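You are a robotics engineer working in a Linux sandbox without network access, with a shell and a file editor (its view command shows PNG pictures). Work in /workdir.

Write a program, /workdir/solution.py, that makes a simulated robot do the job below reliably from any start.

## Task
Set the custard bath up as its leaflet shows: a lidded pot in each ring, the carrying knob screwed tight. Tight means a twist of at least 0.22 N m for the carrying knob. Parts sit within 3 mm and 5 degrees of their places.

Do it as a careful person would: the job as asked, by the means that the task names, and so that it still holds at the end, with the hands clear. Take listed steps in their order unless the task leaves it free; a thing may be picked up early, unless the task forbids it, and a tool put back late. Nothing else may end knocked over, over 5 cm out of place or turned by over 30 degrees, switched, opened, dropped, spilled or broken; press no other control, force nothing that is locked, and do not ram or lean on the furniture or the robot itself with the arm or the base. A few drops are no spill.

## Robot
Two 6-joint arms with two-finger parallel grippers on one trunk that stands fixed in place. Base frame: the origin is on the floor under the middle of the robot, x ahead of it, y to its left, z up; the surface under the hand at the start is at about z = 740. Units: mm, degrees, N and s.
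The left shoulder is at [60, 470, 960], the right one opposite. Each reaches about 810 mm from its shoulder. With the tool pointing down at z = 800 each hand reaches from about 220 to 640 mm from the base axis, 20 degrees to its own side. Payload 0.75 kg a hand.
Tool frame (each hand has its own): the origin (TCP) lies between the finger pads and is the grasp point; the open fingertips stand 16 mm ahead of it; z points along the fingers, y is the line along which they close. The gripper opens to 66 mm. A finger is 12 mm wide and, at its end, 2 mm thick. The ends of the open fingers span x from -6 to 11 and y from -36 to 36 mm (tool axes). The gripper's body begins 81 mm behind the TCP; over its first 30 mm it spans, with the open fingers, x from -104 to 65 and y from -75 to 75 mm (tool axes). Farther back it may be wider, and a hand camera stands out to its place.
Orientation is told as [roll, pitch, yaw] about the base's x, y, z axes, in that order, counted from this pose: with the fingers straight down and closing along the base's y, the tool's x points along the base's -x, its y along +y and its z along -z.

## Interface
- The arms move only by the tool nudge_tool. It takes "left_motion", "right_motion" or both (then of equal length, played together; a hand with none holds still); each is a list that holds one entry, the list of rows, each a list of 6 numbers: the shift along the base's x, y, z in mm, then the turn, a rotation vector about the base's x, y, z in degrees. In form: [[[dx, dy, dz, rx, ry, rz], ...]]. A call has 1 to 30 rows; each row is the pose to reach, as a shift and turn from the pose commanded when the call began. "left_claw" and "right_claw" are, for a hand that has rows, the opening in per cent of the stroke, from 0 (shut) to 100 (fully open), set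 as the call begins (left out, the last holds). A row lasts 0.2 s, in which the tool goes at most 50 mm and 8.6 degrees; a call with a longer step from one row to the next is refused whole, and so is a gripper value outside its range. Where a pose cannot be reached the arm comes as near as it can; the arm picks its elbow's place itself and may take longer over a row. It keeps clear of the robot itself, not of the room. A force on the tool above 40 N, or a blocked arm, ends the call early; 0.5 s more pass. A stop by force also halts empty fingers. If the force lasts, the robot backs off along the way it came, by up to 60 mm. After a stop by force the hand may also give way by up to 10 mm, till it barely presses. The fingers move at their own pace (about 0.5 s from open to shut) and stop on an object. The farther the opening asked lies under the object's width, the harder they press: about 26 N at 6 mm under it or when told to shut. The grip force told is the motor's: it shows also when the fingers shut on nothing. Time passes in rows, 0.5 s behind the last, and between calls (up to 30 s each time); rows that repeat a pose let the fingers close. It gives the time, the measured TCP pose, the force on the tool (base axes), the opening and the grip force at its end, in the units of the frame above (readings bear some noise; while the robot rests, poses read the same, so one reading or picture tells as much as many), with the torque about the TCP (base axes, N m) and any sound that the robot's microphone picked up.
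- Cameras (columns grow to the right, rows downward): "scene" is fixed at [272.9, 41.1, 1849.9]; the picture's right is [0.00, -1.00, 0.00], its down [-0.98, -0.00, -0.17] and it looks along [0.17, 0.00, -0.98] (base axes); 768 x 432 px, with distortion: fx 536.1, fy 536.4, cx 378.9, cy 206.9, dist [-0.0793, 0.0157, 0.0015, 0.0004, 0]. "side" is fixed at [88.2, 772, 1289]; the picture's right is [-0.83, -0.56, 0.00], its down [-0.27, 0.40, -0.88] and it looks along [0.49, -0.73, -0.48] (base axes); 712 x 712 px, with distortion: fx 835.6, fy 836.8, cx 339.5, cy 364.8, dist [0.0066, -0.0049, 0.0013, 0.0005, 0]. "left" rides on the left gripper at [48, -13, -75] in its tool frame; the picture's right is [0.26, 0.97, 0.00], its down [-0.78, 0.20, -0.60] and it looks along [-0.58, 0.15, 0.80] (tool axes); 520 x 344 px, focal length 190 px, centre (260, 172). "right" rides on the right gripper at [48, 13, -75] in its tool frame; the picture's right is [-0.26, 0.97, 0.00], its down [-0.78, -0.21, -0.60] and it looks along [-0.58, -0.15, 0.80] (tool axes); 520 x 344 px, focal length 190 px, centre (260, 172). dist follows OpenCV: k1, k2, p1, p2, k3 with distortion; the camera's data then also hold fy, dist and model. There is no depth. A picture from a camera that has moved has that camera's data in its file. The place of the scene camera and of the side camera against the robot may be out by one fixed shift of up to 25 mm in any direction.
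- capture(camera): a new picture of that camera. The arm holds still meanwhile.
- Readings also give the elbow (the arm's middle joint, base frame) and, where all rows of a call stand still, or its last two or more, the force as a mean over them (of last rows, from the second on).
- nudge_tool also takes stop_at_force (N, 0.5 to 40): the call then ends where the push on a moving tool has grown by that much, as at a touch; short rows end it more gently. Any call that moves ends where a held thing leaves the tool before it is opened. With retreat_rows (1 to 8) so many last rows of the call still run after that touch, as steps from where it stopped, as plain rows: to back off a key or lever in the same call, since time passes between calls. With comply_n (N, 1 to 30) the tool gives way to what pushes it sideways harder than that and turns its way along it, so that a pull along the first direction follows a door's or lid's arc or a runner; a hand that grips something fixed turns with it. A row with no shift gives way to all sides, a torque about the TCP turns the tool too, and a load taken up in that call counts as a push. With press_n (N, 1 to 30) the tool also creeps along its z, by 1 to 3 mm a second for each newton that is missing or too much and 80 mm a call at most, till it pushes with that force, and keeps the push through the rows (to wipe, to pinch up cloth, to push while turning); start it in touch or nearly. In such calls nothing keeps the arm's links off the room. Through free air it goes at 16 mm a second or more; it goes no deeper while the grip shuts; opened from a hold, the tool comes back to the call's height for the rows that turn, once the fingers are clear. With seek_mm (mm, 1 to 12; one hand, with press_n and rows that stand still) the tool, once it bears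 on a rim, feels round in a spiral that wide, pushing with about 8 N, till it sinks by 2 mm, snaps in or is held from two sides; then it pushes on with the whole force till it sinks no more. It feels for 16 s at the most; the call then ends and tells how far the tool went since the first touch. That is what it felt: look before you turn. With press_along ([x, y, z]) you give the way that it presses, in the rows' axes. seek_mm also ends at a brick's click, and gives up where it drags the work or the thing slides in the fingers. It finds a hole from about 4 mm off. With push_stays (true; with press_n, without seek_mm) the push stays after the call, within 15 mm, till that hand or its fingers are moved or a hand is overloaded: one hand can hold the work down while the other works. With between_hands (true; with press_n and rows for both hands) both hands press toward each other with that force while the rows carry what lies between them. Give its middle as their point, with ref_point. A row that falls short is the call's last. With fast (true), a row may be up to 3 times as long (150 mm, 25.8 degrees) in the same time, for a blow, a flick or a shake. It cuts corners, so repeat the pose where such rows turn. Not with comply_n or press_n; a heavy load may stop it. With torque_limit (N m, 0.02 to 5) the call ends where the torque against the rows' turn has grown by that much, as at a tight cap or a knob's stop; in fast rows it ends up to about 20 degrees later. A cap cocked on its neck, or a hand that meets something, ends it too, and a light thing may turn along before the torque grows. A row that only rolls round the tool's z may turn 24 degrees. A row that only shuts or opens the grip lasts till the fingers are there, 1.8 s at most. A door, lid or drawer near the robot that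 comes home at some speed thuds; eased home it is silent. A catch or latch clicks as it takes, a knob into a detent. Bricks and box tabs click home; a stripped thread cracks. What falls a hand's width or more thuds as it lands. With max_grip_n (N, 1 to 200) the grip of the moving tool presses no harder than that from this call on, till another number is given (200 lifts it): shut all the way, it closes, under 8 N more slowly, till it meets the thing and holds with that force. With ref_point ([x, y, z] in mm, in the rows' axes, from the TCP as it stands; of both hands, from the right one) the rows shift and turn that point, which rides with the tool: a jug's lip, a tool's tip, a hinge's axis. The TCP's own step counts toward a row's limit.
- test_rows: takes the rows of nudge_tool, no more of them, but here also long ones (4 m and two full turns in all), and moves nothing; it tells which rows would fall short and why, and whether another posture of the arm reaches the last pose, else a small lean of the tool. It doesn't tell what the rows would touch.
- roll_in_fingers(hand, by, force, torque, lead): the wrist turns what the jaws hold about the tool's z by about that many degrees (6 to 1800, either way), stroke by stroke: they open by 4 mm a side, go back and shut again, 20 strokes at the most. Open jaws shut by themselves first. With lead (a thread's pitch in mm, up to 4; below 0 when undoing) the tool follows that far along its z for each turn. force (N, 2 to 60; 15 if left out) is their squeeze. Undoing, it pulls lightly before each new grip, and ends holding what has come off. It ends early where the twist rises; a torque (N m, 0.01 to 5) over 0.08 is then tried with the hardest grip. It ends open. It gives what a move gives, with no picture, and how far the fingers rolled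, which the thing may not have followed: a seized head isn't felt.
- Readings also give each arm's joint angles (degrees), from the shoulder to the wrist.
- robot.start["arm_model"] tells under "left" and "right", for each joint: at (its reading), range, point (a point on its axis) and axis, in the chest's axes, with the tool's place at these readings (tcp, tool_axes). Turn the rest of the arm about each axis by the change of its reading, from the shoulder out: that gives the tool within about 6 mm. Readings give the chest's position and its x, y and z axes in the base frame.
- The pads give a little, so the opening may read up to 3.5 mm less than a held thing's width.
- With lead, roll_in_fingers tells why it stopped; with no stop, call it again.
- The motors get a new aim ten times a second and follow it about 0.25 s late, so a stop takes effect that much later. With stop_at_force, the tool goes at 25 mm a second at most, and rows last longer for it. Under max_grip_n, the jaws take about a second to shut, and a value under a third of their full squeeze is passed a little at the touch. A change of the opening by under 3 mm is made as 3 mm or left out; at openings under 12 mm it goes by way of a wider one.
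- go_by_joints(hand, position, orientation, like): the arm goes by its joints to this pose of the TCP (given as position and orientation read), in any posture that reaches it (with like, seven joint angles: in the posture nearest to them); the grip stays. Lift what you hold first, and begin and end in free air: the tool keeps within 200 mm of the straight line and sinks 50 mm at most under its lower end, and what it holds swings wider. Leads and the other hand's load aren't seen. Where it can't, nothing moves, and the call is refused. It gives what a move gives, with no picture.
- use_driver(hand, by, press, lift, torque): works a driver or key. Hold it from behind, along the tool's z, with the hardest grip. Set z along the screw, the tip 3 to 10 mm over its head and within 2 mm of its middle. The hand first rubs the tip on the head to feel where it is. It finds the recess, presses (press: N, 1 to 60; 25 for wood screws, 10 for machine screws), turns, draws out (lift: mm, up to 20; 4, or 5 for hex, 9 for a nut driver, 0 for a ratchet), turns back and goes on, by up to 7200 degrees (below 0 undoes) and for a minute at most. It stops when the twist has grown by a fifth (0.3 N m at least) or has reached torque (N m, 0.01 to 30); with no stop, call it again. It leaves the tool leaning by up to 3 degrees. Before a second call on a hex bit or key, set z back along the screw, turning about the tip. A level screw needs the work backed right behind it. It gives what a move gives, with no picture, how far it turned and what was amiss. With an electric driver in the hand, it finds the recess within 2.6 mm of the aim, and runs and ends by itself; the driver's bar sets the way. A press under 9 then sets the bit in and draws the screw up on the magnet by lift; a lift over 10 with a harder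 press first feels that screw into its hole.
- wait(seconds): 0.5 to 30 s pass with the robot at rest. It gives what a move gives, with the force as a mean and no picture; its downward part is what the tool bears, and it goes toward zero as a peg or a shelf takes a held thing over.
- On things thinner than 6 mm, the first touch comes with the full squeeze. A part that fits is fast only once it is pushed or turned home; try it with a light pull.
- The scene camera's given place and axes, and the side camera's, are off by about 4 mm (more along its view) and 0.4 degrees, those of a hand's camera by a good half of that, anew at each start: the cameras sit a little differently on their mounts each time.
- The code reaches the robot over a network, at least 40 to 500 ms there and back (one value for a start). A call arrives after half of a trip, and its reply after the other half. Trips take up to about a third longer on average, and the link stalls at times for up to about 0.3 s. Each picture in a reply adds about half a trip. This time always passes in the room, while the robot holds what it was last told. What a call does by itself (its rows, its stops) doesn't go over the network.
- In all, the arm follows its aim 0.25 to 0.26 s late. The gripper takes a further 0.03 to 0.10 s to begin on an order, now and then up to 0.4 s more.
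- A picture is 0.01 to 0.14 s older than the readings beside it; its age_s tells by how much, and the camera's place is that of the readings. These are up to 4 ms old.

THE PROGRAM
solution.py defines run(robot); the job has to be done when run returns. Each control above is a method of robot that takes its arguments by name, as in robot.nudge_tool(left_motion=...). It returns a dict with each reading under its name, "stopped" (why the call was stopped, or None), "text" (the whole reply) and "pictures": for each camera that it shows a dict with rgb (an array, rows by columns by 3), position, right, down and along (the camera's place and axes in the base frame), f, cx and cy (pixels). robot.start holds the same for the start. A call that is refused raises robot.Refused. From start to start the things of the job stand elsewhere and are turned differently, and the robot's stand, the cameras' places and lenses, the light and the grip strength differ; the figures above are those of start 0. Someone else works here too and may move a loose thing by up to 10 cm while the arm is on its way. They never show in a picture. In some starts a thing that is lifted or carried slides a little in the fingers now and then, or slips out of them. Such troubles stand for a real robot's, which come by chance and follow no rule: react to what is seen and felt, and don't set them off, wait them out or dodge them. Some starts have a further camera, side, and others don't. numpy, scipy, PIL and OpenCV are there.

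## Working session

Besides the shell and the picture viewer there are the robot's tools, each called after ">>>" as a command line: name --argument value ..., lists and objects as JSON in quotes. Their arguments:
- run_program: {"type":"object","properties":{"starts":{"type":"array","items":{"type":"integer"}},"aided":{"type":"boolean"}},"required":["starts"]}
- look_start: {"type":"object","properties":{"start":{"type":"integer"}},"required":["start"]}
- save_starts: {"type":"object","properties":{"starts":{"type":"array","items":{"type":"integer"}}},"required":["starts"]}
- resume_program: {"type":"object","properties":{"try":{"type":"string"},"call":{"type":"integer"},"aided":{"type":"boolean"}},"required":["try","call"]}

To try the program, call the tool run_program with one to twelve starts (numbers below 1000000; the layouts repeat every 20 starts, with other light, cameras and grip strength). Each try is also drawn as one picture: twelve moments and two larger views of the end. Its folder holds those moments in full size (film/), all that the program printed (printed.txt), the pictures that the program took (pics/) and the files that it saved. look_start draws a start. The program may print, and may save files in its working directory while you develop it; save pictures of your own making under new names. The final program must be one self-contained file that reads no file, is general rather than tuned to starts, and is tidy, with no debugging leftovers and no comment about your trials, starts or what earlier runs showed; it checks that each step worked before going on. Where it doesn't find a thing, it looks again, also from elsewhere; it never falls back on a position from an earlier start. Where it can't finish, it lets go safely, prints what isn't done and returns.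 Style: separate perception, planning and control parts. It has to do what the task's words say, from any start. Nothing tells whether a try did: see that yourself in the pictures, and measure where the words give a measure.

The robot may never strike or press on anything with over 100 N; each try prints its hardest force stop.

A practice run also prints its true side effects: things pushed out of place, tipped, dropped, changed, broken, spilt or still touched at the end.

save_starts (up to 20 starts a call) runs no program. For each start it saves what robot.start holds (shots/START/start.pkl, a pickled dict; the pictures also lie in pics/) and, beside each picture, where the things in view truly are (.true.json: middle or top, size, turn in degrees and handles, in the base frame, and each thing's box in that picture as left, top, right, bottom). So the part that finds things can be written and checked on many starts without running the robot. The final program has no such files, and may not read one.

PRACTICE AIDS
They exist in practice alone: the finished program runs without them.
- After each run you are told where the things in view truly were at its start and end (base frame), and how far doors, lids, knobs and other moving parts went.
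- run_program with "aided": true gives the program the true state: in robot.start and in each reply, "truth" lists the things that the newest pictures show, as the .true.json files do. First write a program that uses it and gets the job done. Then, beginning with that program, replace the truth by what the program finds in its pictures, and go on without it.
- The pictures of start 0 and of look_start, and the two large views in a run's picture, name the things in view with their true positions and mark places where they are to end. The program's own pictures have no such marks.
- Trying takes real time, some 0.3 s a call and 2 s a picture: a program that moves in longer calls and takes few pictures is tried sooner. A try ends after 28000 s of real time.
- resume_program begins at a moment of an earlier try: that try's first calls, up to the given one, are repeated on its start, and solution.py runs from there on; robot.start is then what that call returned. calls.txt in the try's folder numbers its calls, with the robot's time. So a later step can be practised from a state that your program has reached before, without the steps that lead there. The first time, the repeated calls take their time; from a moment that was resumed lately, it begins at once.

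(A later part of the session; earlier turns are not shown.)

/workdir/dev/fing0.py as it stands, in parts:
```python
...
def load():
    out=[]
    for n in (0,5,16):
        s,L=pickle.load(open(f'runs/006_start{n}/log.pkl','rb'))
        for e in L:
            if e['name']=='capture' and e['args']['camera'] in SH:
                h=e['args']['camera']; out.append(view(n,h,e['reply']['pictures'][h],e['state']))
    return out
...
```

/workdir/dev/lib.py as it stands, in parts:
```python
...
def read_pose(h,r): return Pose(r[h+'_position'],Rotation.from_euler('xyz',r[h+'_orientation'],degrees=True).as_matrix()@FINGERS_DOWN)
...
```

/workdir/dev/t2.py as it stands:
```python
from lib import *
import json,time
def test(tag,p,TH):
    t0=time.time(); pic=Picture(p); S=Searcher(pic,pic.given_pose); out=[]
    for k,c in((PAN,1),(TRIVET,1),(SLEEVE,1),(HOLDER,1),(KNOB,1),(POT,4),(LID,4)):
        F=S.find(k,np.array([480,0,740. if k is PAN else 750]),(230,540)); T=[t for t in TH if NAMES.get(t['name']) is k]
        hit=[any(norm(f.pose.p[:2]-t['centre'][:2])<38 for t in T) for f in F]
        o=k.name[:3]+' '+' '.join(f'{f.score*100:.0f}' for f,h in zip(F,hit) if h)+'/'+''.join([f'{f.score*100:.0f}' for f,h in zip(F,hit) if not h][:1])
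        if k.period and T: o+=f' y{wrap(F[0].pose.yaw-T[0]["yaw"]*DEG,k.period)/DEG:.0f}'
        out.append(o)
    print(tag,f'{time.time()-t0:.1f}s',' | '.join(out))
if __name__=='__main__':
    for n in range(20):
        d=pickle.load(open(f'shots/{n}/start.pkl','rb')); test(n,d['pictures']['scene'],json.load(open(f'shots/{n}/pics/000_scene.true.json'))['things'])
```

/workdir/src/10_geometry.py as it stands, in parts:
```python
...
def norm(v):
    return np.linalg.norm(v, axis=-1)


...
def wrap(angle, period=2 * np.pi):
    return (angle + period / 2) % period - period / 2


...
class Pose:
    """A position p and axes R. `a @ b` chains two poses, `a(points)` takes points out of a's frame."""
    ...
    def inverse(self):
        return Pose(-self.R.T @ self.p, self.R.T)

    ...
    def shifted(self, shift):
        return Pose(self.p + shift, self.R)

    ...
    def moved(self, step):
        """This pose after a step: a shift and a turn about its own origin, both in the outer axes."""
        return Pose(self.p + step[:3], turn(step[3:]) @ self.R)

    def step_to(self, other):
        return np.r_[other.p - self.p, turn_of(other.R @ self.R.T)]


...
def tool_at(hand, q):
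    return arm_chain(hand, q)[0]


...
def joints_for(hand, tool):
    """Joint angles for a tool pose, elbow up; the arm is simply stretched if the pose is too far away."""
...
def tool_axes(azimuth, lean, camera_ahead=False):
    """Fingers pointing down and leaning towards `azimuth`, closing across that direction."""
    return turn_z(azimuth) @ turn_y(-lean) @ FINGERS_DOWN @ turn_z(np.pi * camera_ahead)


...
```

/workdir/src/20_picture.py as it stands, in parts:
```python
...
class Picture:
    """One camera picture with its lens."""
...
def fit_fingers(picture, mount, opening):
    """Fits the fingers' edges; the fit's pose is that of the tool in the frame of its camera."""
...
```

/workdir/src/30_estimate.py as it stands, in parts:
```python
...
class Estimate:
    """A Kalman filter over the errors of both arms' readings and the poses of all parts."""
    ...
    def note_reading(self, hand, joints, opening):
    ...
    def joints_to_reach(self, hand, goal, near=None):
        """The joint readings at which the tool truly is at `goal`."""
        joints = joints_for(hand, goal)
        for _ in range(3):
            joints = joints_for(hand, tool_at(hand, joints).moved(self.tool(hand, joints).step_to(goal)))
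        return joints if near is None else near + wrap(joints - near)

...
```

```bash
cd /workdir; cat > dev/t.py <<'E'
from lib import *
g,X=pickle.load(open('dev/fing.pkl','rb'))
for n in range(20):
    d=pickle.load(open(f'shots/{n}/start.pkl','rb')); o=[]
    for h in HANDS:
        pic=Picture(d['pictures'][h]); f=fit_fingers(pic,read_pose(h,d).inverse@pic.given_pose,66); o.append((round(f.support,2),round(f.surprise,1)))
    print(n,d['pictures']['scene']['position'].round(),d['pictures'].get('side',{}).get('position',np.zeros(0)).round(),np.array(o).ravel())
s,L=pickle.load(open('runs/006_start0/log.pkl','rb')); print(L[0]['reply']['text'][:300]); print(L[2]['reply'].keys())
E
python dev/t.py
```

```text
0 [ 273.   41. 1850.] [  88.  772. 1289.] [0.98 2.8  0.98 1.5 ]
1 [ 234.  -31. 1852.] [  69.  805. 1206.] [1.   2.2  0.97 2.8 ]
2 [ 135.  100. 1811.] [ 216. 1218. 1260.] [0.99 2.   0.97 1.2 ]
3 [ 273.  -47. 1852.] [   -5. -1157.  1308.] [1.   1.4  0.99 1.3 ]
4 [ 240.  292. 1796.] [ 241. -918. 1078.] [0.99 2.   0.99 2.1 ]
5 [ 191.   94. 1832.] [ 263.  894. 1118.] [0.99 1.1  0.95 3.2 ]
6 [ 564.  207. 1839.] [ 103.  850. 1066.] [0.99 0.8  0.99 1.1 ]
7 [ 167.   -4. 1830.] [  26. 1590. 1222.] [0.99 1.4  0.91 1.2 ]
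8 [ 259.  128. 1835.] [-172. 1484. 1410.] [0.98 2.6  0.97 2.  ]
9 [ 260.  -32. 1843.] [ 180.  794. 1291.] [0.98 1.6  0.97 2.6 ]
10 [ 514. -255. 1843.] [  47. -808. 1235.] [1.   1.5  0.99 2.8 ]
11 [ 241.   82. 1835.] [ 130.  812. 1184.] [1.   1.9  0.98 1.6 ]
12 [  67.  -26. 2148.] [ 121.  759. 1294.] [1.   1.9  0.96 1.3 ]
13 [ 260.  147. 1828.] [   -8. -1200.  1154.] [1.   1.6  0.98 3.3 ]
14 [ 272.  220. 1827.] [  61. -823. 1191.] [1.   1.7  0.99 1.9 ]
15 [ 264.  147. 1844.] [ 231.  822. 1313.] [1.   2.4  0.99 1.9 ]
16 [ 440.  202. 1852.] [  20. -847. 1067.] [0.98 0.4  0.98 1.6 ]
17 [ 243.   97. 1846.] [ -136. -1112.  1258.] [1.  1.4 1.  2.5]
18 [ 268.  -79. 1850.] [ 107.  846. 1147.] [0.99 1.3  0.96 2.7 ]
19 [ 518.  173. 1851.] [ 189.  881. 1095.] [0.98 1.3  0.98 3.  ]
clock: 2.1
left_position: [327.8, 171.0, 889.0]
left_orientation: [0.9, -1.5, 99.6]
left_wrist_force: [8.7, -10.1, -2.6]
left_ft_torque: [0.17, 0.16, -0.01]
left_gripper_width: 66.0
left_grasp_force: 0.1
left_joint angles: [48.2, 16.6, 0.0, 101.6, 0.0, 63.4, 147.7]
left_elbow: [155.1, 363.8, 1230.0]
dict_keys(['stopped', 'text', 'taken', 'pictures'])
```

```bash
cd /workdir; cat > src/50_control.py <<'E'
# ======================================================================================================
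# Control: moving the soft arms to where they should truly be
# ======================================================================================================

READ_SIGNS = {'left': np.array([-1, 1, 1, -1, 1, -1]), 'right': np.ones(6)}
LONGEST_ROW, WIDEST_ROW, WIDEST_ROLL = 49., 8.4 * DEG, 23.5 * DEG


def reading_of(reply, hand):
    axes = Rotation.from_euler('xyz', reply[hand + '_orientation'], degrees=True).as_matrix() @ FINGERS_DOWN
    return Pose(reply[hand + '_position'], axes)


def steps_needed(start, end, length, angle):
    step = start.step_to(end)
    return int(max(norm(step[:3]) / length, norm(step[3:]) / angle)) + 1


def poses_between(start, end, length, angle):
    count = steps_needed(start, end, length, angle)
    return [start.moved(start.step_to(end) * (i + 1) / count) for i in range(count)]


class Rig:
    """The link to the robot. Every reply passes through here and keeps the estimate up to date."""

    def __init__(self, robot, estimate):
        self.robot, self.estimate = robot, estimate
        self._note(robot.start)

    def _note(self, reply):
        self.readings = reply
        for hand in HANDS:
            self.estimate.note_reading(hand, joints_for(hand, reading_of(reply, hand)), reply[hand + '_gripper_width'])

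    def call(self, name, **arguments):
        self._note(getattr(self.robot, name)(**arguments))
        return self.readings

    def picture(self, camera):
        return Picture(self.robot.capture(camera=camera)['pictures'][camera])


class Arm:
    """One arm. A joint sags under the arm's weight and stops short by its friction, so each aim leads by both."""

    def __init__(self, rig, hand):
        self.rig, self.estimate, self.hand = rig, rig.estimate, hand
        self.aim = reading_of(rig.readings, hand)
        self.friction = np.array([.15, 1., .42, .25, .3, .3]) * DEG
        self.sag = np.array([0, -.3, -.3, 0, 0, 0]) * DEG
        self.sense = np.zeros(6)

    @property
    def joints(self):
        return self.estimate.joints[self.hand]

    @property
    def tool(self):
        return self.estimate.tool(self.hand)

    @property
    def opening(self):
        return self.estimate.openings[self.hand]

    def start_at(self, joints):
        """Goes to a posture by an absolute order, after which the robot's own aim is known."""
        self.aim = tool_at(self.hand, joints)
        angles = Rotation.from_matrix(self.aim.R @ FINGERS_DOWN).as_euler('xyz', degrees=True)
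        self.rig.call('go_by_joints', hand=self.hand, position=self.aim.p.tolist(), orientation=angles.tolist(),
                      like=np.insert(joints * READ_SIGNS[self.hand] / DEG, 2, 0).tolist())

    def send(self, aims, opening=None, **options):
        """Runs through the aims; gives why the robot stopped early, or None."""
        rows = [pose for start, end in zip([self.aim] + aims, aims)
                for pose in poses_between(start, end, LONGEST_ROW, WIDEST_ROW)]
        if opening is not None:
            options[self.hand + '_claw'] = float(np.clip(100 * opening / FULL_OPENING, 0, 100))
        for first in range(0, len(rows), 20):
            batch = rows[first:first + 20]
            motion = [(self.aim.step_to(pose) / np.repeat([1, DEG], 3)).tolist() for pose in batch]
            reply = self.rig.call('nudge_tool', **{self.hand + '_motion': [motion]}, **options)
            self.aim = reading_of(reply, self.hand) if reply['stopped'] else batch[-1]
            if reply['stopped']:
                return reply['stopped']
        return None

    def follow(self, path, **options):
        """Moves through a path of joint readings."""
        start, aims = self.joints, []
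        for before, joints in zip([start] + path, path):
            self.sense = np.clip(self.sense + (joints - before) / (.05 * DEG), -1, 1)
            aims.append(tool_at(self.hand, joints + self.sag + self.sense * self.friction))
        return self.send(aims + aims[-1:], **options)

    def line(self, goal, pace=12., **options):
        """Moves the tool straight to a true pose, by `pace` mm a row."""
        path = [self.estimate.joints_to_reach(self.hand, pose, self.joints)
                for pose in poses_between(self.tool, goal, pace, 5 * DEG)]
        return self.follow(path, **options)

    def swing(self, joints, pace=30., **options):
        """Turns all joints evenly to new readings."""
        count = int(np.max(abs(joints - self.joints) * [550, 450, 400, 250, 250, 220]) / pace) + 1
        shares = (1 - np.cos(np.arange(1, count + 2) / (count + 1) * np.pi)) / 2
        return self.follow([self.joints + (joints - self.joints) * share for share in shares], **options)
E
cat > dev/harness.py <<'E'
import pickle as _pickle, traceback as _tb
_LOG=[]; _OBS=[]
class _Rec:
    def __init__(s,r): s._r=r; s.start=r.start; s.Refused=r.Refused
    def __getattr__(s,name):
        def f(**k):
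            r=getattr(s._r,name)(**k)
            _LOG.append(dict(name=name,args=k,reply=r))
            x=[l for l in r['text'].split('\n') if l and not l.startswith(('left_','right_','chest','clock','taken','stops so')) and 'joints allow' not in l]
            if x or r['stopped']: print('   !',len(_LOG),r['stopped'],str(x)[:300])
            return r
        return f
_follow=Arm.follow
def _f(self,path,**k):
    q0=self.joints; n=len(_LOG); r=_follow(self,path,**k)
    if len(_LOG)>n: _LOG[-1]['move']=dict(hand=self.hand,start=q0,path=np.array(path),end=self.joints,aim=joints_for(self.hand,self.aim),sense=self.sense.copy(),held=[p.kind.name for p in self.estimate.parts if p.hand==self.hand])
    return r
Arm.follow=_f
def _dump(E): return dict(mean=E.mean.copy(),cov=np.float32(E.covariance),joints=dict(E.joints),openings=dict(E.openings),mounts={h:(m.p,m.R) for h,m in E.mounts.items()},parts=[(p.kind.name,p.slots,p.anchor.p,p.anchor.R,p.hand,p.fitted) for p in E.parts])
_observe=Estimate.observe
def _o(self,hand,pic,*a,**k):
    b=_dump(self); f=_observe(self,hand,pic,*a,**k)
    _LOG[-1].setdefault('obs',[]).append(dict(before=b,after=self.mean.copy(),found={self.parts.index(p):bool(v) for p,v in f.items()})); return f
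Estimate.observe=_o
_run=run
def run(robot):
    try: _run(_Rec(robot))
    except Exception: print(_tb.format_exc())
    finally:
        print('calls',len(_LOG),'pics',sum(e['name']=='capture' for e in _LOG))
        _pickle.dump((robot.start,_LOG),open('log.pkl','wb'))
E
cat > dev/build.py <<'E'
"""build.py final | dev [extra.py ...]"""
import sys,glob
src='\n\n\n'.join(open(f).read().strip('\n') for f in sorted(glob.glob('/workdir/src/*.py')))+'\n'
if sys.argv[1]!='final':
    src+=''.join('\n\n'+open(f).read() for f in sys.argv[2:]+['/workdir/dev/harness.py'])
compile(src,'s','exec'); open('/workdir/solution.py','w').write(src); print(src.count('\n'),'lines')
E
cat > dev/x_ctl.py <<'E'
def run(robot):
    E=Estimate(); rig=Rig(robot,E); A={h:Arm(rig,h) for h in HANDS}; rs=np.random.RandomState(1)
    for h in HANDS: A[h].start_at(joints_for(h,Pose((260,470*SIDE[h],940),FINGERS_DOWN)))
    rig.picture('scene')
    for h in HANDS:
        a=A[h]; s=SIDE[h]; rig.picture(h)
        for p,az,lean,top in (((560,330*s,900),-30*s,28,1),((450,250*s,900),-30*s,0,0),((320,0,900),-75*s,28,1),((330,30*s,850),-60*s,5,0)):
            g=Pose(p,tool_axes(az*DEG,lean*DEG,top)); a.swing(joints_for(h,g.shifted((0,0,40))))
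            a.line(g); a.line(g); a.line(g)
            for i in range(6): a.line(g.shifted(rs.randn(3)*(1.5 if i<4 else 4)))
            a.line(a.tool.shifted((0,0,-15)),4); a.line(a.tool.shifted((0,0,-5)),4);a.line(a.tool.shifted((0,0,-5)),4); rig.call('wait',seconds=1); rig.call('wait',seconds=3)
            a.line(a.tool.shifted((0,0,40))); rig.call('wait',seconds=1)
E
python dev/build.py dev dev/x_ctl.py
```

```text
943 lines
```

>>> run_program --starts '[1,8,12,14]' --aided true

```text
start 1: the program ran to its end; ended at 321 s after 166 calls; force stops 0; side effects: none; picture: runs/007_start1/film.png
truly, at the start (base frame, mm): water bath pan middle [479.0, -31.0, 802.0], turned -91.0 degrees; perforated steel trivet middle [588.0, 340.0, 764.0], turned -95.0 degrees; spacer sleeve middle [613.0, 192.0, 757.0], turned -95.0 degrees; four-ring pot holder middle [616.0, -392.0, 783.0], turned -89.0 degrees; custard pot middle [544.0, -238.0, 779.0], turned -89.0 degrees; pot lid middle [506.0, 201.0, 765.0], turned -95.0 degrees; custard pot middle [459.0, -239.0, 779.0], turned -89.0 degrees; pot lid middle [431.0, 212.0, 765.0], turned -95.0 degrees; custard pot middle [460.0, -324.0, 779.0], turned -89.0 degrees; pot lid middle [438.0, 296.0, 765.0], turned -95.0 degrees; custard pot middle [461.0, -409.0, 779.0], turned -89.0 degrees; pot lid middle [445.0, 381.0, 765.0], turned -95.0 degrees; carrying knob middle [644.0, -242.0, 764.0], turned -89.0 degrees; pot board middle [560.0, -338.0, 745.0], turned -89.0 degrees
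truly, at the end (base frame, mm): water bath pan middle [479.0, -31.0, 802.0], turned -91.0 degrees; perforated steel trivet middle [588.0, 340.0, 764.0], turned -95.0 degrees; spacer sleeve middle [613.0, 192.0, 757.0], turned -95.0 degrees; four-ring pot holder middle [616.0, -392.0, 783.0], turned -89.0 degrees; custard pot middle [544.0, -238.0, 779.0], turned -89.0 degrees; pot lid middle [506.0, 201.0, 765.0], turned -95.0 degrees; custard pot middle [459.0, -239.0, 779.0], turned -89.0 degrees; pot lid middle [431.0, 212.0, 765.0], turned -95.0 degrees; custard pot middle [460.0, -324.0, 779.0], turned -89.0 degrees; pot lid middle [438.0, 296.0, 765.0], turned -95.0 degrees; custard pot middle [461.0, -409.0, 779.0], turned -89.0 degrees; pot lid middle [445.0, 381.0, 765.0], turned -95.0 degrees; carrying knob middle [644.0, -242.0, 764.0], turned -89.0 degrees; trivet board middle [542.0, 303.0, 745.0], turned -95.0 degrees; pot board middle [560.0, -338.0, 745.0], turned -89.0 degrees
y 1.0 mm and 5.0 degrees)']
   ! 146 None ['right hand out of reach, approached as far as the arm can: row 5 (row 5: joint 6 at its end (1 is at the shoulder); short by 1.0 mm and 4.0 degrees)']
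   ! 147 None ['right hand out of reach, approached as far as the arm can: row 9 (row 9: the arm would meet the other arm; short by 2.0 mm and 7.0 degrees)']
   ! 148 None ['right hand out of reach, approached as far as the arm can: row 1 (row 1: the arm would meet the other arm; short by 1.0 mm and 5.0 degrees)']
   ! 149 None ['right hand out of reach, approached as far as the arm can: row 6 (row 6: joint 6 at its end (1 is at the shoulder); short by 1.0 mm and 8.0 degrees)']
   ! 150 None ['right hand out of reach, approached as far as the arm can: row 11 (row 11: the arm would meet the other arm; short by 1.0 mm and 5.0 degrees)']
   ! 151 None ['right hand out of reach, approached as far as the arm can: row 1 (row 1: the arm would meet the other arm; short by 1.0 mm and 5.0 degrees)']
   ! 152 None ['right hand out of reach, approached as far as the arm can: row 7 (row 7: joint 6 at its end (1 is at the shoulder); short by 1.0 mm and 5.0 degrees)']
   ! 153 None ['right hand out of reach, approached as far as the arm can: row 19 (row 19: the arm would meet the other arm; short by 1.0 mm and 4.0 degrees)']
   ! 154 None ['right hand out of reach, approached as far as the arm can: row 1 (row 1: the arm would meet the other arm; short by 4.0 mm and 5.0 degrees)']
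   ! 155 None ['right hand out of reach, approached as far as the arm can: row 13 (row 13: joint 6 at its end (1 is at the shoulder); short by 3.0 mm and 9.0 degrees)']
   ! 157 None ['right hand out of reach, approached as far as the arm can: row 10 (row 10: joint 6 at its end (1 is at the shoulder); short by 1.0 mm and 8.0 degrees)']
   ! 158 None ['right hand out of reach, approached as far as the arm can: row 17 (row 17: the arm would meet the other arm; short by 2.0 mm and 4.0 degrees)']
   ! 160 None ['right hand out of reach, approached as far as the arm can: row 12 (row 12: joint 6 at its end (1 is at the shoulder); short by 3.0 mm and 9.0 degrees)']
   ! 161 None ['right hand out of reach, approached as far as the arm can: row 1 (row 1: joint 6 at its end (1 is at the shoulder); short by 2.0 mm and 8.0 degrees)']
   ! 165 None ['right hand out of reach, approached as far as the arm can: row 2 (row 2: joint 6 at its end (1 is at the shoulder); short by 11.0 mm and 1.0 degrees)']
calls 166 pics 3

start 8: the program ran to its end; ended at 298 s after 149 calls; force stops 0; side effects: none; picture: runs/007_start8/film.png
truly, at the start (base frame, mm): water bath pan middle [477.0, -10.0, 802.0], turned -94.0 degrees; perforated steel trivet middle [586.0, 349.0, 764.0], turned -88.0 degrees; spacer sleeve middle [628.0, 205.0, 757.0], turned -88.0 degrees; four-ring pot holder middle [600.0, -369.0, 783.0], turned -86.0 degrees; custard pot middle [519.0, -219.0, 779.0], turned -86.0 degrees; pot lid middle [521.0, 201.0, 765.0], turned -88.0 degrees; custard pot middle [435.0, -225.0, 779.0], turned -86.0 degrees; pot lid middle [445.0, 203.0, 765.0], turned -88.0 degrees; custard pot middle [441.0, -310.0, 779.0], turned -86.0 degrees; pot lid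 middle [442.0, 288.0, 765.0], turned -88.0 degrees; custard pot middle [446.0, -394.0, 779.0], turned -86.0 degrees; pot lid middle [439.0, 373.0, 765.0], turned -88.0 degrees; carrying knob middle [620.0, -217.0, 764.0], turned -86.0 degrees; pot board middle [541.0, -318.0, 745.0], turned -86.0 degrees
truly, at the end (base frame, mm): water bath pan middle [477.0, -10.0, 802.0], turned -94.0 degrees; perforated steel trivet middle [586.0, 349.0, 764.0], turned -88.0 degrees; spacer sleeve middle [628.0, 205.0, 757.0], turned -88.0 degrees; four-ring pot holder middle [600.0, -369.0, 783.0], turned -86.0 degrees; custard pot middle [519.0, -219.0, 779.0], turned -86.0 degrees; pot lid middle [521.0, 201.0, 765.0], turned -88.0 degrees; custard pot middle [435.0, -225.0, 779.0], turned -86.0 degrees; pot lid middle [445.0, 203.0, 765.0], turned -88.0 degrees; custard pot middle [441.0, -310.0, 779.0], turned -86.0 degrees; pot lid middle [442.0, 288.0, 765.0], turned -88.0 degrees; custard pot middle [446.0, -394.0, 779.0], turned -86.0 degrees; pot lid middle [439.0, 373.0, 765.0], turned -88.0 degrees; carrying knob middle [620.0, -217.0, 764.0], turned -86.0 degrees; pot board middle [541.0, -318.0, 745.0], turned -86.0 degrees; trivet board middle [545.0, 307.0, 745.0], turned -88.0 degrees
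   ! 115 None ['right hand out of reach, approached as far as the arm can: row 7 (row 7: the arm would meet the other arm; short by 4.0 mm and 2.0 degrees)']
   ! 116 None ['right hand out of reach, approached as far as the arm can: row 5 (row 5: the arm would meet the other arm; short by 4.0 mm and 1.0 degrees)']
   ! 120 None ['right hand out of reach, approached as far as the arm can: row 3 (row 3: the arm would meet the other arm; short by 4.0 mm and 1.0 degrees)']
   ! 132 None ['right hand out of reach, approached as far as the arm can: row 17 (row 17: the arm would meet the other arm; short by 2.0 mm and 3.0 degrees)']
   ! 133 None ['right hand out of reach, approached as far as the arm can: row 1 (row 1: the arm would meet the other arm; short by 4.0 mm and 6.0 degrees)']
   ! 136 stopped in row 11 (right hand): the arm was blocked (hand on the other arm); the commanded pose is now the measured one ['stopped in row 11 (right hand): the arm was blocked (hand on the other arm); the commanded pose is now the measured one']
   ! 137 stopped in row 9 (right hand): the arm was blocked (hand on the other arm); the commanded pose is now the measured one ['stopped in row 9 (right hand): the arm was blocked (hand on the other arm); the commanded pose is now the measured one']
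   ! 138 stopped in row 9 (right hand): the arm was blocked (hand on the other arm); the commanded pose is now the measured one ['stopped in row 9 (right hand): the arm was blocked (hand on the other arm); the commanded pose is now the measured one']
   ! 139 None ['right hand out of reach, approached as far as the arm can: row 7 (row 7: the arm would meet the other arm; short by 8.0 mm and 1.0 degrees)']
calls 149 pics 3

start 12: the program ran to its end; ended at 311 s after 158 calls; force stops 0; side effects: none; picture: runs/007_start12/film.png
truly, at the start (base frame, mm): water bath pan middle [539.0, -25.0, 802.0], turned -85.0 degrees; perforated steel trivet middle [587.0, 324.0, 764.0], turned -89.0 degrees; spacer sleeve middle [625.0, 179.0, 757.0], turned -89.0 degrees; four-ring pot holder middle [596.0, -390.0, 783.0], turned -88.0 degrees; custard pot middle [521.0, -238.0, 779.0], turned -88.0 degrees; pot lid middle [517.0, 178.0, 765.0], turned -89.0 degrees; custard pot middle [436.0, -240.0, 779.0], turned -88.0 degrees; pot lid middle [442.0, 182.0, 765.0], turned -89.0 degrees; custard pot middle [439.0, -325.0, 779.0], turned -88.0 degrees; pot lid middle [441.0, 267.0, 765.0], turned -89.0 degrees; custard pot middle [441.0, -410.0, 779.0], turned -88.0 degrees; pot lid middle [440.0, 352.0, 765.0], turned -89.0 degrees; carrying knob middle [621.0, -239.0, 764.0], turned -88.0 degrees; pot board middle [539.0, -337.0, 745.0], turned -88.0 degrees; trivet board middle [544.0, 283.0, 745.0], turned -89.0 degrees
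truly, at the end (base frame, mm): water bath pan middle [539.0, -25.0, 802.0], turned -85.0 degrees; perforated steel trivet middle [587.0, 324.0, 764.0], turned -89.0 degrees; spacer sleeve middle [625.0, 179.0, 757.0], turned -89.0 degrees; four-ring pot holder middle [596.0, -390.0, 783.0], turned -88.0 degrees; custard pot middle [521.0, -238.0, 779.0], turned -88.0 degrees; pot lid middle [517.0, 178.0, 765.0], turned -89.0 degrees; custard pot middle [436.0, -240.0, 779.0], turned -88.0 degrees; pot lid middle [442.0, 182.0, 765.0], turned -89.0 degrees; custard pot middle [439.0, -325.0, 779.0], turned -88.0 degrees; pot lid middle [441.0, 267.0, 765.0], turned -89.0 degrees; custard pot middle [441.0, -410.0, 779.0], turned -88.0 degrees; pot lid middle [440.0, 352.0, 765.0], turned -89.0 degrees; carrying knob middle [621.0, -239.0, 764.0], turned -88.0 degrees; pot board middle [539.0, -337.0, 745.0], turned -88.0 degrees; trivet board middle [544.0, 283.0, 745.0], turned -89.0 degrees
   ! 116 None ['right hand out of reach, approached as far as the arm can: row 4 (row 4: the arm would meet the other arm; short by 7.0 mm and 1.0 degrees)']
   ! 132 None ['right hand out of reach, approached as far as the arm can: row 18 (row 18: the arm would meet the other arm; short by 3.0 mm and 9.0 degrees)']
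   ! 133 None ['right hand out of reach, approached as far as the arm can: row 1 (row 1: the arm would meet the other arm; short by 2.0 mm and 6.0 degrees)']
   ! 153 None ['right hand out of reach, approached as far as the arm can: row 6 (row 6: joint 6 at its end (1 is at the shoulder); short by 1.0 mm and 4.0 degrees)']
   ! 154 None ['right hand out of reach, approached as far as the arm can: row 1 (row 1: joint 6 at its end (1 is at the shoulder); short by 3.0 mm and 8.0 degrees)']
calls 158 pics 3

start 14: the program ran to its end; ended at 306 s after 158 calls; force stops 0; side effects: none; picture: runs/007_start14/film.png
truly, at the start (base frame, mm): water bath pan middle [557.0, -17.0, 802.0], turned -88.0 degrees; perforated steel trivet middle [601.0, 348.0, 764.0], turned -99.0 degrees; spacer sleeve middle [615.0, 199.0, 757.0], turned -99.0 degrees; four-ring pot holder middle [596.0, -390.0, 783.0], turned -94.0 degrees; custard pot middle [538.0, -230.0, 779.0], turned -94.0 degrees; pot lid middle [508.0, 216.0, 765.0], turned -99.0 degrees; custard pot middle [453.0, -224.0, 779.0], turned -94.0 degrees; pot lid middle [435.0, 233.0, 765.0], turned -99.0 degrees; custard pot middle [447.0, -309.0, 779.0], turned -94.0 degrees; pot lid middle [448.0, 317.0, 765.0], turned -99.0 degrees; custard pot middle [441.0, -393.0, 779.0], turned -94.0 degrees; pot lid middle [461.0, 401.0, 765.0], turned -99.0 degrees; carrying knob middle [638.0, -243.0, 764.0], turned -94.0 degrees; pot board middle [546.0, -331.0, 745.0], turned -94.0 degrees
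truly, at the end (base frame, mm): water bath pan middle [557.0, -17.0, 802.0], turned -88.0 degrees; perforated steel trivet middle [576.0, 331.0, 764.0], turned -99.0 degrees; spacer sleeve middle [615.0, 199.0, 757.0], turned -99.0 degrees; four-ring pot holder middle [596.0, -390.0, 783.0], turned -94.0 degrees; custard pot middle [538.0, -230.0, 779.0], turned -94.0 degrees; pot lid middle [508.0, 216.0, 765.0], turned -99.0 degrees; custard pot middle [453.0, -224.0, 779.0], turned -94.0 degrees; pot lid middle [435.0, 233.0, 765.0], turned -99.0 degrees; custard pot middle [447.0, -309.0, 779.0], turned -94.0 degrees; pot lid middle [448.0, 317.0, 765.0], turned -99.0 degrees; custard pot middle [441.0, -393.0, 779.0], turned -94.0 degrees; pot lid middle [461.0, 401.0, 765.0], turned -99.0 degrees; carrying knob middle [638.0, -243.0, 764.0], turned -94.0 degrees; pot board middle [546.0, -331.0, 745.0], turned -94.0 degrees; trivet board middle [552.0, 315.0, 745.0], turned -99.0 degrees
   ! 116 None ['right hand out of reach, approached as far as the arm can: row 5 (row 5: the arm would meet the other arm; short by 7.0 mm and 1.0 degrees)']
   ! 132 None ['right hand out of reach, approached as far as the arm can: row 18 (row 18: the arm would meet the other arm; short by 1.0 mm and 3.0 degrees)']
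   ! 133 None ['right hand out of reach, approached as far as the arm can: row 1 (row 1: the arm would meet the other arm; short by 2.0 mm and 6.0 degrees)']
   ! 153 None ['right hand out of reach, approached as far as the arm can: row 8 (row 8: joint 6 at its end (1 is at the shoulder); short by 3.0 mm and 8.0 degrees)']
   ! 154 None ['right hand out of reach, approached as far as the arm can: row 1 (row 1: joint 6 at its end (1 is at the shoulder); short by 3.0 mm and 7.0 degrees)']
calls 158 pics 3
```

```bash
cd /workdir
cat > dev/ctl.py <<'E'
from lib import *
for n in (1,8,12,14):
    s,L=pickle.load(open(f'runs/007_start{n}/log.pkl','rb'))
    for h in HANDS:
        M=[e['move'] for e in L[:108] if 'move' in e and e['move']['hand']==h and 'out of reach' not in e['reply']['text']]
        o=[]
        for j in range(6):
            A=[];b=[];big=[]
            for m in M:
                d=(m['end']-m['start'])[j]/DEG
                if abs(d)>.25 and np.sign(d)==np.sign(m['sense'][j]): A.append([1,np.sign(d)]); b.append(wrap(m['aim']-m['end'])[j]/DEG)
            A=np.array(A); b=np.array(b); x=np.linalg.lstsq(A,b,rcond=None)[0]; o.append('%5.2f %.2f(%.2f)'%(*x,np.std(b-A@x)))
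        print(n,h[0],' | '.join(o))
s,L=pickle.load(open(f'runs/007_start12/log.pkl','rb')); prev=None
for i,e in enumerate(L[:45]):
    if e['name']=='capture': continue
    p=read_pose('left',e['reply'])
    if 'move' in e:
        m=e['move']; g=tool_at('left',m['path'][-1]); print(i,e['reply']['clock'],'want',(g.p-tool_at('left',m['start']).p).round(1),'err',(p.p-g.p).round(1),'qerr',(m['end']-m['path'][-1])/DEG)
    elif prev: print(i,e['name'],p.p-prev.p)
    prev=p
E
python dev/ctl.py
```

```text
1 l -0.04 0.14(0.10) | -1.04 0.78(0.16) | -0.47 0.32(0.19) | -0.07 0.07(0.24) | -0.05 0.13(0.20) |  0.02 0.18(0.30)
1 r  0.04 0.04(0.06) | -0.99 0.76(0.13) | -0.54 0.35(0.18) |  0.02 0.00(0.23) |  0.02 0.16(0.19) |  0.04 0.10(0.29)
8 l  0.05 0.14(0.08) | -1.07 0.76(0.12) | -0.47 0.36(0.20) | -0.03 0.07(0.19) | -0.07 0.10(0.23) |  0.01 0.08(0.27)
8 r  0.05 0.08(0.09) | -1.15 0.79(0.11) | -0.33 0.37(0.19) |  0.06 -0.06(0.21) | -0.12 0.18(0.21) |  0.05 0.05(0.18)
12 l -0.05 0.10(0.09) | -1.04 0.75(0.14) | -0.47 0.35(0.18) | -0.02 0.09(0.21) | -0.09 0.12(0.20) | -0.00 0.09(0.30)
12 r  0.05 0.05(0.05) | -1.04 0.81(0.06) | -0.37 0.43(0.15) |  0.06 0.12(0.22) | -0.11 0.11(0.13) | -0.05 0.09(0.24)
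14 l -0.03 0.08(0.06) | -1.06 0.75(0.12) | -0.41 0.33(0.19) | -0.00 0.04(0.24) | -0.12 0.14(0.20) | -0.12 0.14(0.30)
14 r  0.09 0.09(0.09) | -1.02 0.78(0.09) | -0.44 0.39(0.12) |  0.05 0.12(0.20) | -0.02 0.13(0.20) | -0.07 0.09(0.18)
1 go_by_joints [-0.6  0.1 -0.4]
4 nudge_tool [213.6 -84.4   7. ]
5 13.0 want [ 301.3 -138.9    2.2] err [ -1.6   0.5 -10.4] qerr [ 0.08  1.02  0.17 -0.22  0.13 -0.04]
6 14.5 want [  1.6  -0.5 -29.6] err [ -2.6   0.2 -10.6] qerr [-0.    1.1   0.03 -0.05  0.38  0.19]
7 15.7 want [ 2.6 -0.2 10.6] err [-0.8  0.2 -3.2] qerr [-0.08  0.19  0.31  0.25 -0.39 -0.65]
8 16.8 want [ 0.8 -0.2  3.2] err [-2.3 -0.5 -3.5] qerr [-0.14  0.19  0.24  0.2   0.15 -0.14]
9 17.9 want [ 4.7 -0.4  2.7] err [-3.6  0.3 -9.6] qerr [ 0.11  0.77  0.45 -0.69  0.14  0.83]
10 19.0 want [-0.4  1.9  6.9] err [-2.1  1.3 -5.2] qerr [ 0.05  0.35  0.34  0.19 -0.   -0.28]
11 20.1 want [ 6.3 -3.7  9.2] err [-2.2  0.3 -5.2] qerr [-0.16  0.35  0.27  0.66  0.04 -0.76]
12 21.3 want [-0.8  3.   1.6] err [-1.2 -0.4 -4.3] qerr [-0.08  0.44  0.    0.08  0.17  0.1 ]
13 22.6 want [ 0.3 -3.3 11.9] err [-1.3  0.5 -5.5] qerr [-0.01  0.67 -0.28  0.36  0.69 -0.6 ]
14 23.7 want [-1.8  0.3 -2.5] err [-0.8  0.4 -4.2] qerr [-0.03  0.41  0.07  0.24 -0.03 -0.33]
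15 25.5 want [  0.   0. -15.] err [-2.   0.  -9.1] qerr [-0.01  0.95  0.15 -0.24 -0.1   0.25]
16 26.8 want [ 0. -0. -5.] err [ -3.1   0.5 -10.5] qerr [ 0.01  1.06  0.19 -0.15  0.05  0.12]
17 28.1 want [ 0.  0. -5.] err [-3.   0.1 -9.3] qerr [-0.03  0.91  0.28 -0.29 -0.2   0.29]
18 wait [-0.3  0.1 -0.5]
19 wait [-0.6  0.4 -0.8]
20 35.4 want [-0.  0. 40.] err [-2.6 -0.  -5.5] qerr [ 0.02  0.53  0.08 -0.23  0.42  0.17]
21 wait [ 0.5 -0.3  1.2]
22 nudge_tool [-56.9 -58.3  31.6]
23 45.4 want [-93.7 -80.5  67.2] err [-0.8  1.4 -3.1] qerr [ 0.01  0.3   0.16  0.21  0.14 -0.04]
24 47.1 want [  0.8  -1.4 -36.9] err [-1.4  0.2 -7.8] qerr [-0.07  1.03 -0.04  0.02  0.12  0.32]
25 48.2 want [ 1.4 -0.2  7.8] err [-1.6 -0.  -6.1] qerr [-0.06  0.64  0.23 -0.11 -0.17 -0.32]
26 49.4 want [ 1.6 -0.   6.1] err [-0.9  2.4 -3.8] qerr [0.21 0.37 0.2  0.01 0.14 0.5 ]
27 50.5 want [ 1.  -1.5  2.1] err [ 0.9  0.  -1.7] qerr [ 0.02  0.33 -0.17  0.11 -0.06  0.07]
28 51.6 want [0.7 0.5 4.2] err [-1.7  0.9 -3.4] qerr [-0.01  0.27  0.26  0.01  0.07  0.09]
29 52.8 want [ 1.4 -3.3  2.4] err [-0.5 -0.7 -0.8] qerr [-0.06  0.05  0.09 -0.11 -0.14 -0.42]
30 53.9 want [-2.3  1.3  1.8] err [-1.2  1.4 -4.6] qerr [ 0.08  0.28  0.5   0.01 -0.38  0.48]
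31 55.0 want [-0.2 -2.6  1.1] err [-0.2  0.9 -2.5] qerr [ 0.04  0.13  0.29  0.11 -0.33 -0.2 ]
32 56.2 want [-0.4 -2.   5.1] err [-1.4  1.2 -3. ] qerr [-0.    0.27  0.19  0.11  0.13 -0.14]
33 57.9 want [  0.  -0. -15.] err [-1.9  0.4 -8.2] qerr [ 0.01  0.91  0.25 -0.22 -0.26  0.01]
34 59.2 want [ 0.  0. -5.] err [-2.3  0.9 -8.1] qerr [-0.    0.85  0.34 -0.11 -0.29  0.05]
35 60.5 want [-0.  0. -5.] err [-2.2  0.5 -8.2] qerr [-0.04  0.95  0.2  -0.12 -0.25 -0.08]
36 wait [-0.2  0.1 -0.4]
37 wait [-0.6  0.1 -0.7]
38 67.7 want [ 0.  0. 40.] err [-2.1  0.5 -3.7] qerr [-0.04  0.31  0.3  -0.11 -0.01  0.1 ]
39 wait [ 0.2 -0.2  0.6]
40 nudge_tool [ -60.7 -175.5   27. ]
41 77.2 want [-116.1 -250.8   56.8] err [-0.2  0.7 -4.3] qerr [ 0.06  0.41  0.06 -0.15  0.09 -0.31]
42 78.7 want [  0.2  -0.7 -35.7] err [ -1.    1.7 -10. ] qerr [-0.02  1.08 -0.15  0.26  0.48 -0.28]
43 79.8 want [ 1.  -1.7 10. ] err [-1.1  1.1 -7. ] qerr [-0.02  0.64  0.19 -0.12 -0.07  0.1 ]
44 81.0 want [ 1.1 -1.1  7. ] err [-0.9  1.7 -6.3] qerr [-0.    0.57  0.08  0.15  0.26 -0.03]
```

```bash
cd /workdir; cat > dev/x_ctl.py <<'E'
def run(robot):
    E=Estimate(); rig=Rig(robot,E); A={h:Arm(rig,h) for h in HANDS}; rs=np.random.RandomState(1)
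    for h in HANDS: A[h].start_at(joints_for(h,Pose((260,470*SIDE[h],940),FINGERS_DOWN)))
    h='right'; a=A[h]; g=Pose((330,-30,850),tool_axes(60*DEG,5*DEG,0))
    a.sag=np.array([0,-1.05,-.45,0,-.07,0])*DEG; a.friction=np.array([.1,.77,.35,.1,.13,.1])*DEG
    a.swing(joints_for(h,g.shifted((0,0,40)))); a.line(g)
    def tag(t): _LOG[-1]['tag']=t; _LOG[-1]['aim']=(a.aim.p,a.aim.R)
    c=tool_at(h,a.joints+a.sag); a.send([c]); tag('centre')
    for i in range(4): a.send([c]); tag('still')
    for i in range(8): a.send([c.shifted((0,0,.02*(i%2*2-1)))]); tag('tiny')
    for i in range(8): a.send([c.shifted((0,0,1*(i%2*2-1)))]); tag('z1')
    for i in range(8): a.send([c.shifted((0,0,1*(i%2*2-1)))]*4); tag('z1x4')
    for i in range(6): a.send([c.shifted((0,0,k*.4*(i%2*2-1))) for k in range(-4,5)]); tag('z9')
    for j in (0,3,4):
        q=a.joints+a.sag
        for k in list(range(1,9))+list(range(7,-2,-1)): a.send([tool_at(h,q+np.eye(6)[j]*k*(.1 if j==0 else .2)*DEG)]); tag(f'q{j}')
E
python dev/build.py dev dev/x_ctl.py
```

```text
947 lines
```

>>> run_program --starts '[2]' --aided true

```text
start 2: the program ran to its end; ended at 108 s after 91 calls; force stops 0; side effects: none; picture: runs/008_start2/film.png
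truly, at the start (base frame, mm): water bath pan middle [542.0, -20.0, 802.0], turned -81.0 degrees; perforated steel trivet middle [588.0, 345.0, 764.0], turned -97.0 degrees; spacer sleeve middle [608.0, 197.0, 757.0], turned -97.0 degrees; four-ring pot holder middle [606.0, -387.0, 783.0], turned -88.0 degrees; custard pot middle [530.0, -235.0, 779.0], turned -88.0 degrees; pot lid middle [500.0, 209.0, 765.0], turned -97.0 degrees; custard pot middle [445.0, -238.0, 779.0], turned -88.0 degrees; pot lid middle [427.0, 223.0, 765.0], turned -97.0 degrees; custard pot middle [449.0, -323.0, 779.0], turned -88.0 degrees; pot lid middle [436.0, 307.0, 765.0], turned -97.0 degrees; custard pot middle [452.0, -408.0, 779.0], turned -88.0 degrees; pot lid middle [446.0, 392.0, 765.0], turned -97.0 degrees; carrying knob middle [630.0, -236.0, 764.0], turned -88.0 degrees; pot board middle [549.0, -334.0, 745.0], turned -88.0 degrees; trivet board middle [541.0, 310.0, 745.0], turned -97.0 degrees
truly, at the end (base frame, mm): water bath pan middle [542.0, -20.0, 802.0], turned -81.0 degrees; perforated steel trivet middle [588.0, 345.0, 764.0], turned -97.0 degrees; spacer sleeve middle [608.0, 197.0, 757.0], turned -97.0 degrees; four-ring pot holder middle [606.0, -387.0, 783.0], turned -88.0 degrees; custard pot middle [530.0, -235.0, 779.0], turned -88.0 degrees; pot lid middle [500.0, 209.0, 765.0], turned -97.0 degrees; custard pot middle [445.0, -238.0, 779.0], turned -88.0 degrees; pot lid middle [427.0, 223.0, 765.0], turned -97.0 degrees; custard pot middle [449.0, -323.0, 779.0], turned -88.0 degrees; pot lid middle [436.0, 307.0, 765.0], turned -97.0 degrees; custard pot middle [452.0, -408.0, 779.0], turned -88.0 degrees; pot lid middle [446.0, 392.0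, 765.0], turned -97.0 degrees; carrying knob middle [630.0, -236.0, 764.0], turned -88.0 degrees; trivet board middle [541.0, 310.0, 745.0], turned -97.0 degrees; pot board middle [549.0, -334.0, 745.0], turned -88.0 degrees
calls 91 pics 0
```

```bash
cd /workdir; cat > dev/t.py <<'E'
from lib import *
s,L=pickle.load(open(sorted(glob.glob('runs/*/log.pkl'))[-1],'rb')); h='right'; prev=None; D={}
for e in L:
    p=read_pose(h,e['reply']); q=joints_for(h,p)
    if 'tag' in e:
        t=e['tag']; aim=joints_for(h,Pose(*e['aim']))
        D.setdefault(t,[]).append((p.p-prev.p).round(1) if t[0]!='q' else round((aim-q)[int(t[1])]/DEG,2))
        if t in('still','tiny','z1'): D.setdefault(t+'F',[]).append(e['reply'][h+'_wrist_force'])
    prev=p
for t in D: print(t,*D[t])
E
python dev/t.py
```

```text
centre [ 0.  -0.1 -0.2]
still [0. 0. 0.] [0.  0.1 0.1] [0.  0.  0.1] [0. 0. 0.]
stillF [0.3, 0.5, -1.3] [1.4, 0.1, -1.4] [1.6, 0.5, 0.0] [0.3, -0.3, -1.5]
tiny [0.  0.1 0.1] [0.1 0.  0.1] [0.  0.1 0. ] [0.  0.  0.1] [0.  0.1 0.1] [0.  0.  0.1] [0.1 0.1 0. ] [ 0.1 -0.2  0.1]
tinyF [-0.5, -0.8, -1.0] [0.3, -0.6, 0.1] [-0.5, -0.5, 0.0] [-1.0, -1.8, -1.6] [-1.2, -2.0, -1.4] [-1.2, -2.0, -0.9] [-0.4, -0.7, -0.7] [-0.2, -0.5, -1.2]
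z1 [0.  0.  0.1] [0.  0.1 0. ] [0.1 0.1 0.1] [0. 0. 0.] [ 0.  -0.1  0. ] [0. 0. 0.] [0. 0. 0.] [0. 0. 0.]
z1F [-1.0, -3.7, 0.0] [-2.7, -3.6, -2.2] [2.8, 4.3, 0.9] [1.2, 2.1, -1.5] [2.2, 3.7, 1.2] [1.1, 2.5, -1.6] [2.6, 3.8, 1.3] [-2.4, -4.5, -2.0]
z1x4 [0.  0.1 0.1] [0.  0.  0.1] [0.1 0.1 0.1] [-0.1  0.   0.2] [0. 0. 0.] [ 0.  -0.1 -0.1] [-0.1  0.   0. ] [0. 0. 0.]
z9 [0.2 0.3 0. ] [-0.1 -0.2  0. ] [0.1 0.1 0.1] [-0.1 -0.1 -0.1] [0.1 0.  0.1] [-0.3 -0.2 -0.1]
q0 0.11 0.2 0.16 0.13 0.08 0.14 0.08 0.07 -0.02 -0.12 -0.22 -0.32 -0.27 -0.32 -0.26 -0.23 -0.23
q3 0.2 0.18 0.27 0.25 0.23 0.11 0.31 0.18 -0.03 -0.23 -0.43 -0.08 -0.28 -0.38 0.13 0.01 -0.2
q4 0.13 0.12 0.33 0.2 0.41 0.61 0.7 0.27 0.08 -0.14 -0.02 -0.23 -0.44 -0.35 -0.46 -0.0 -0.2
```

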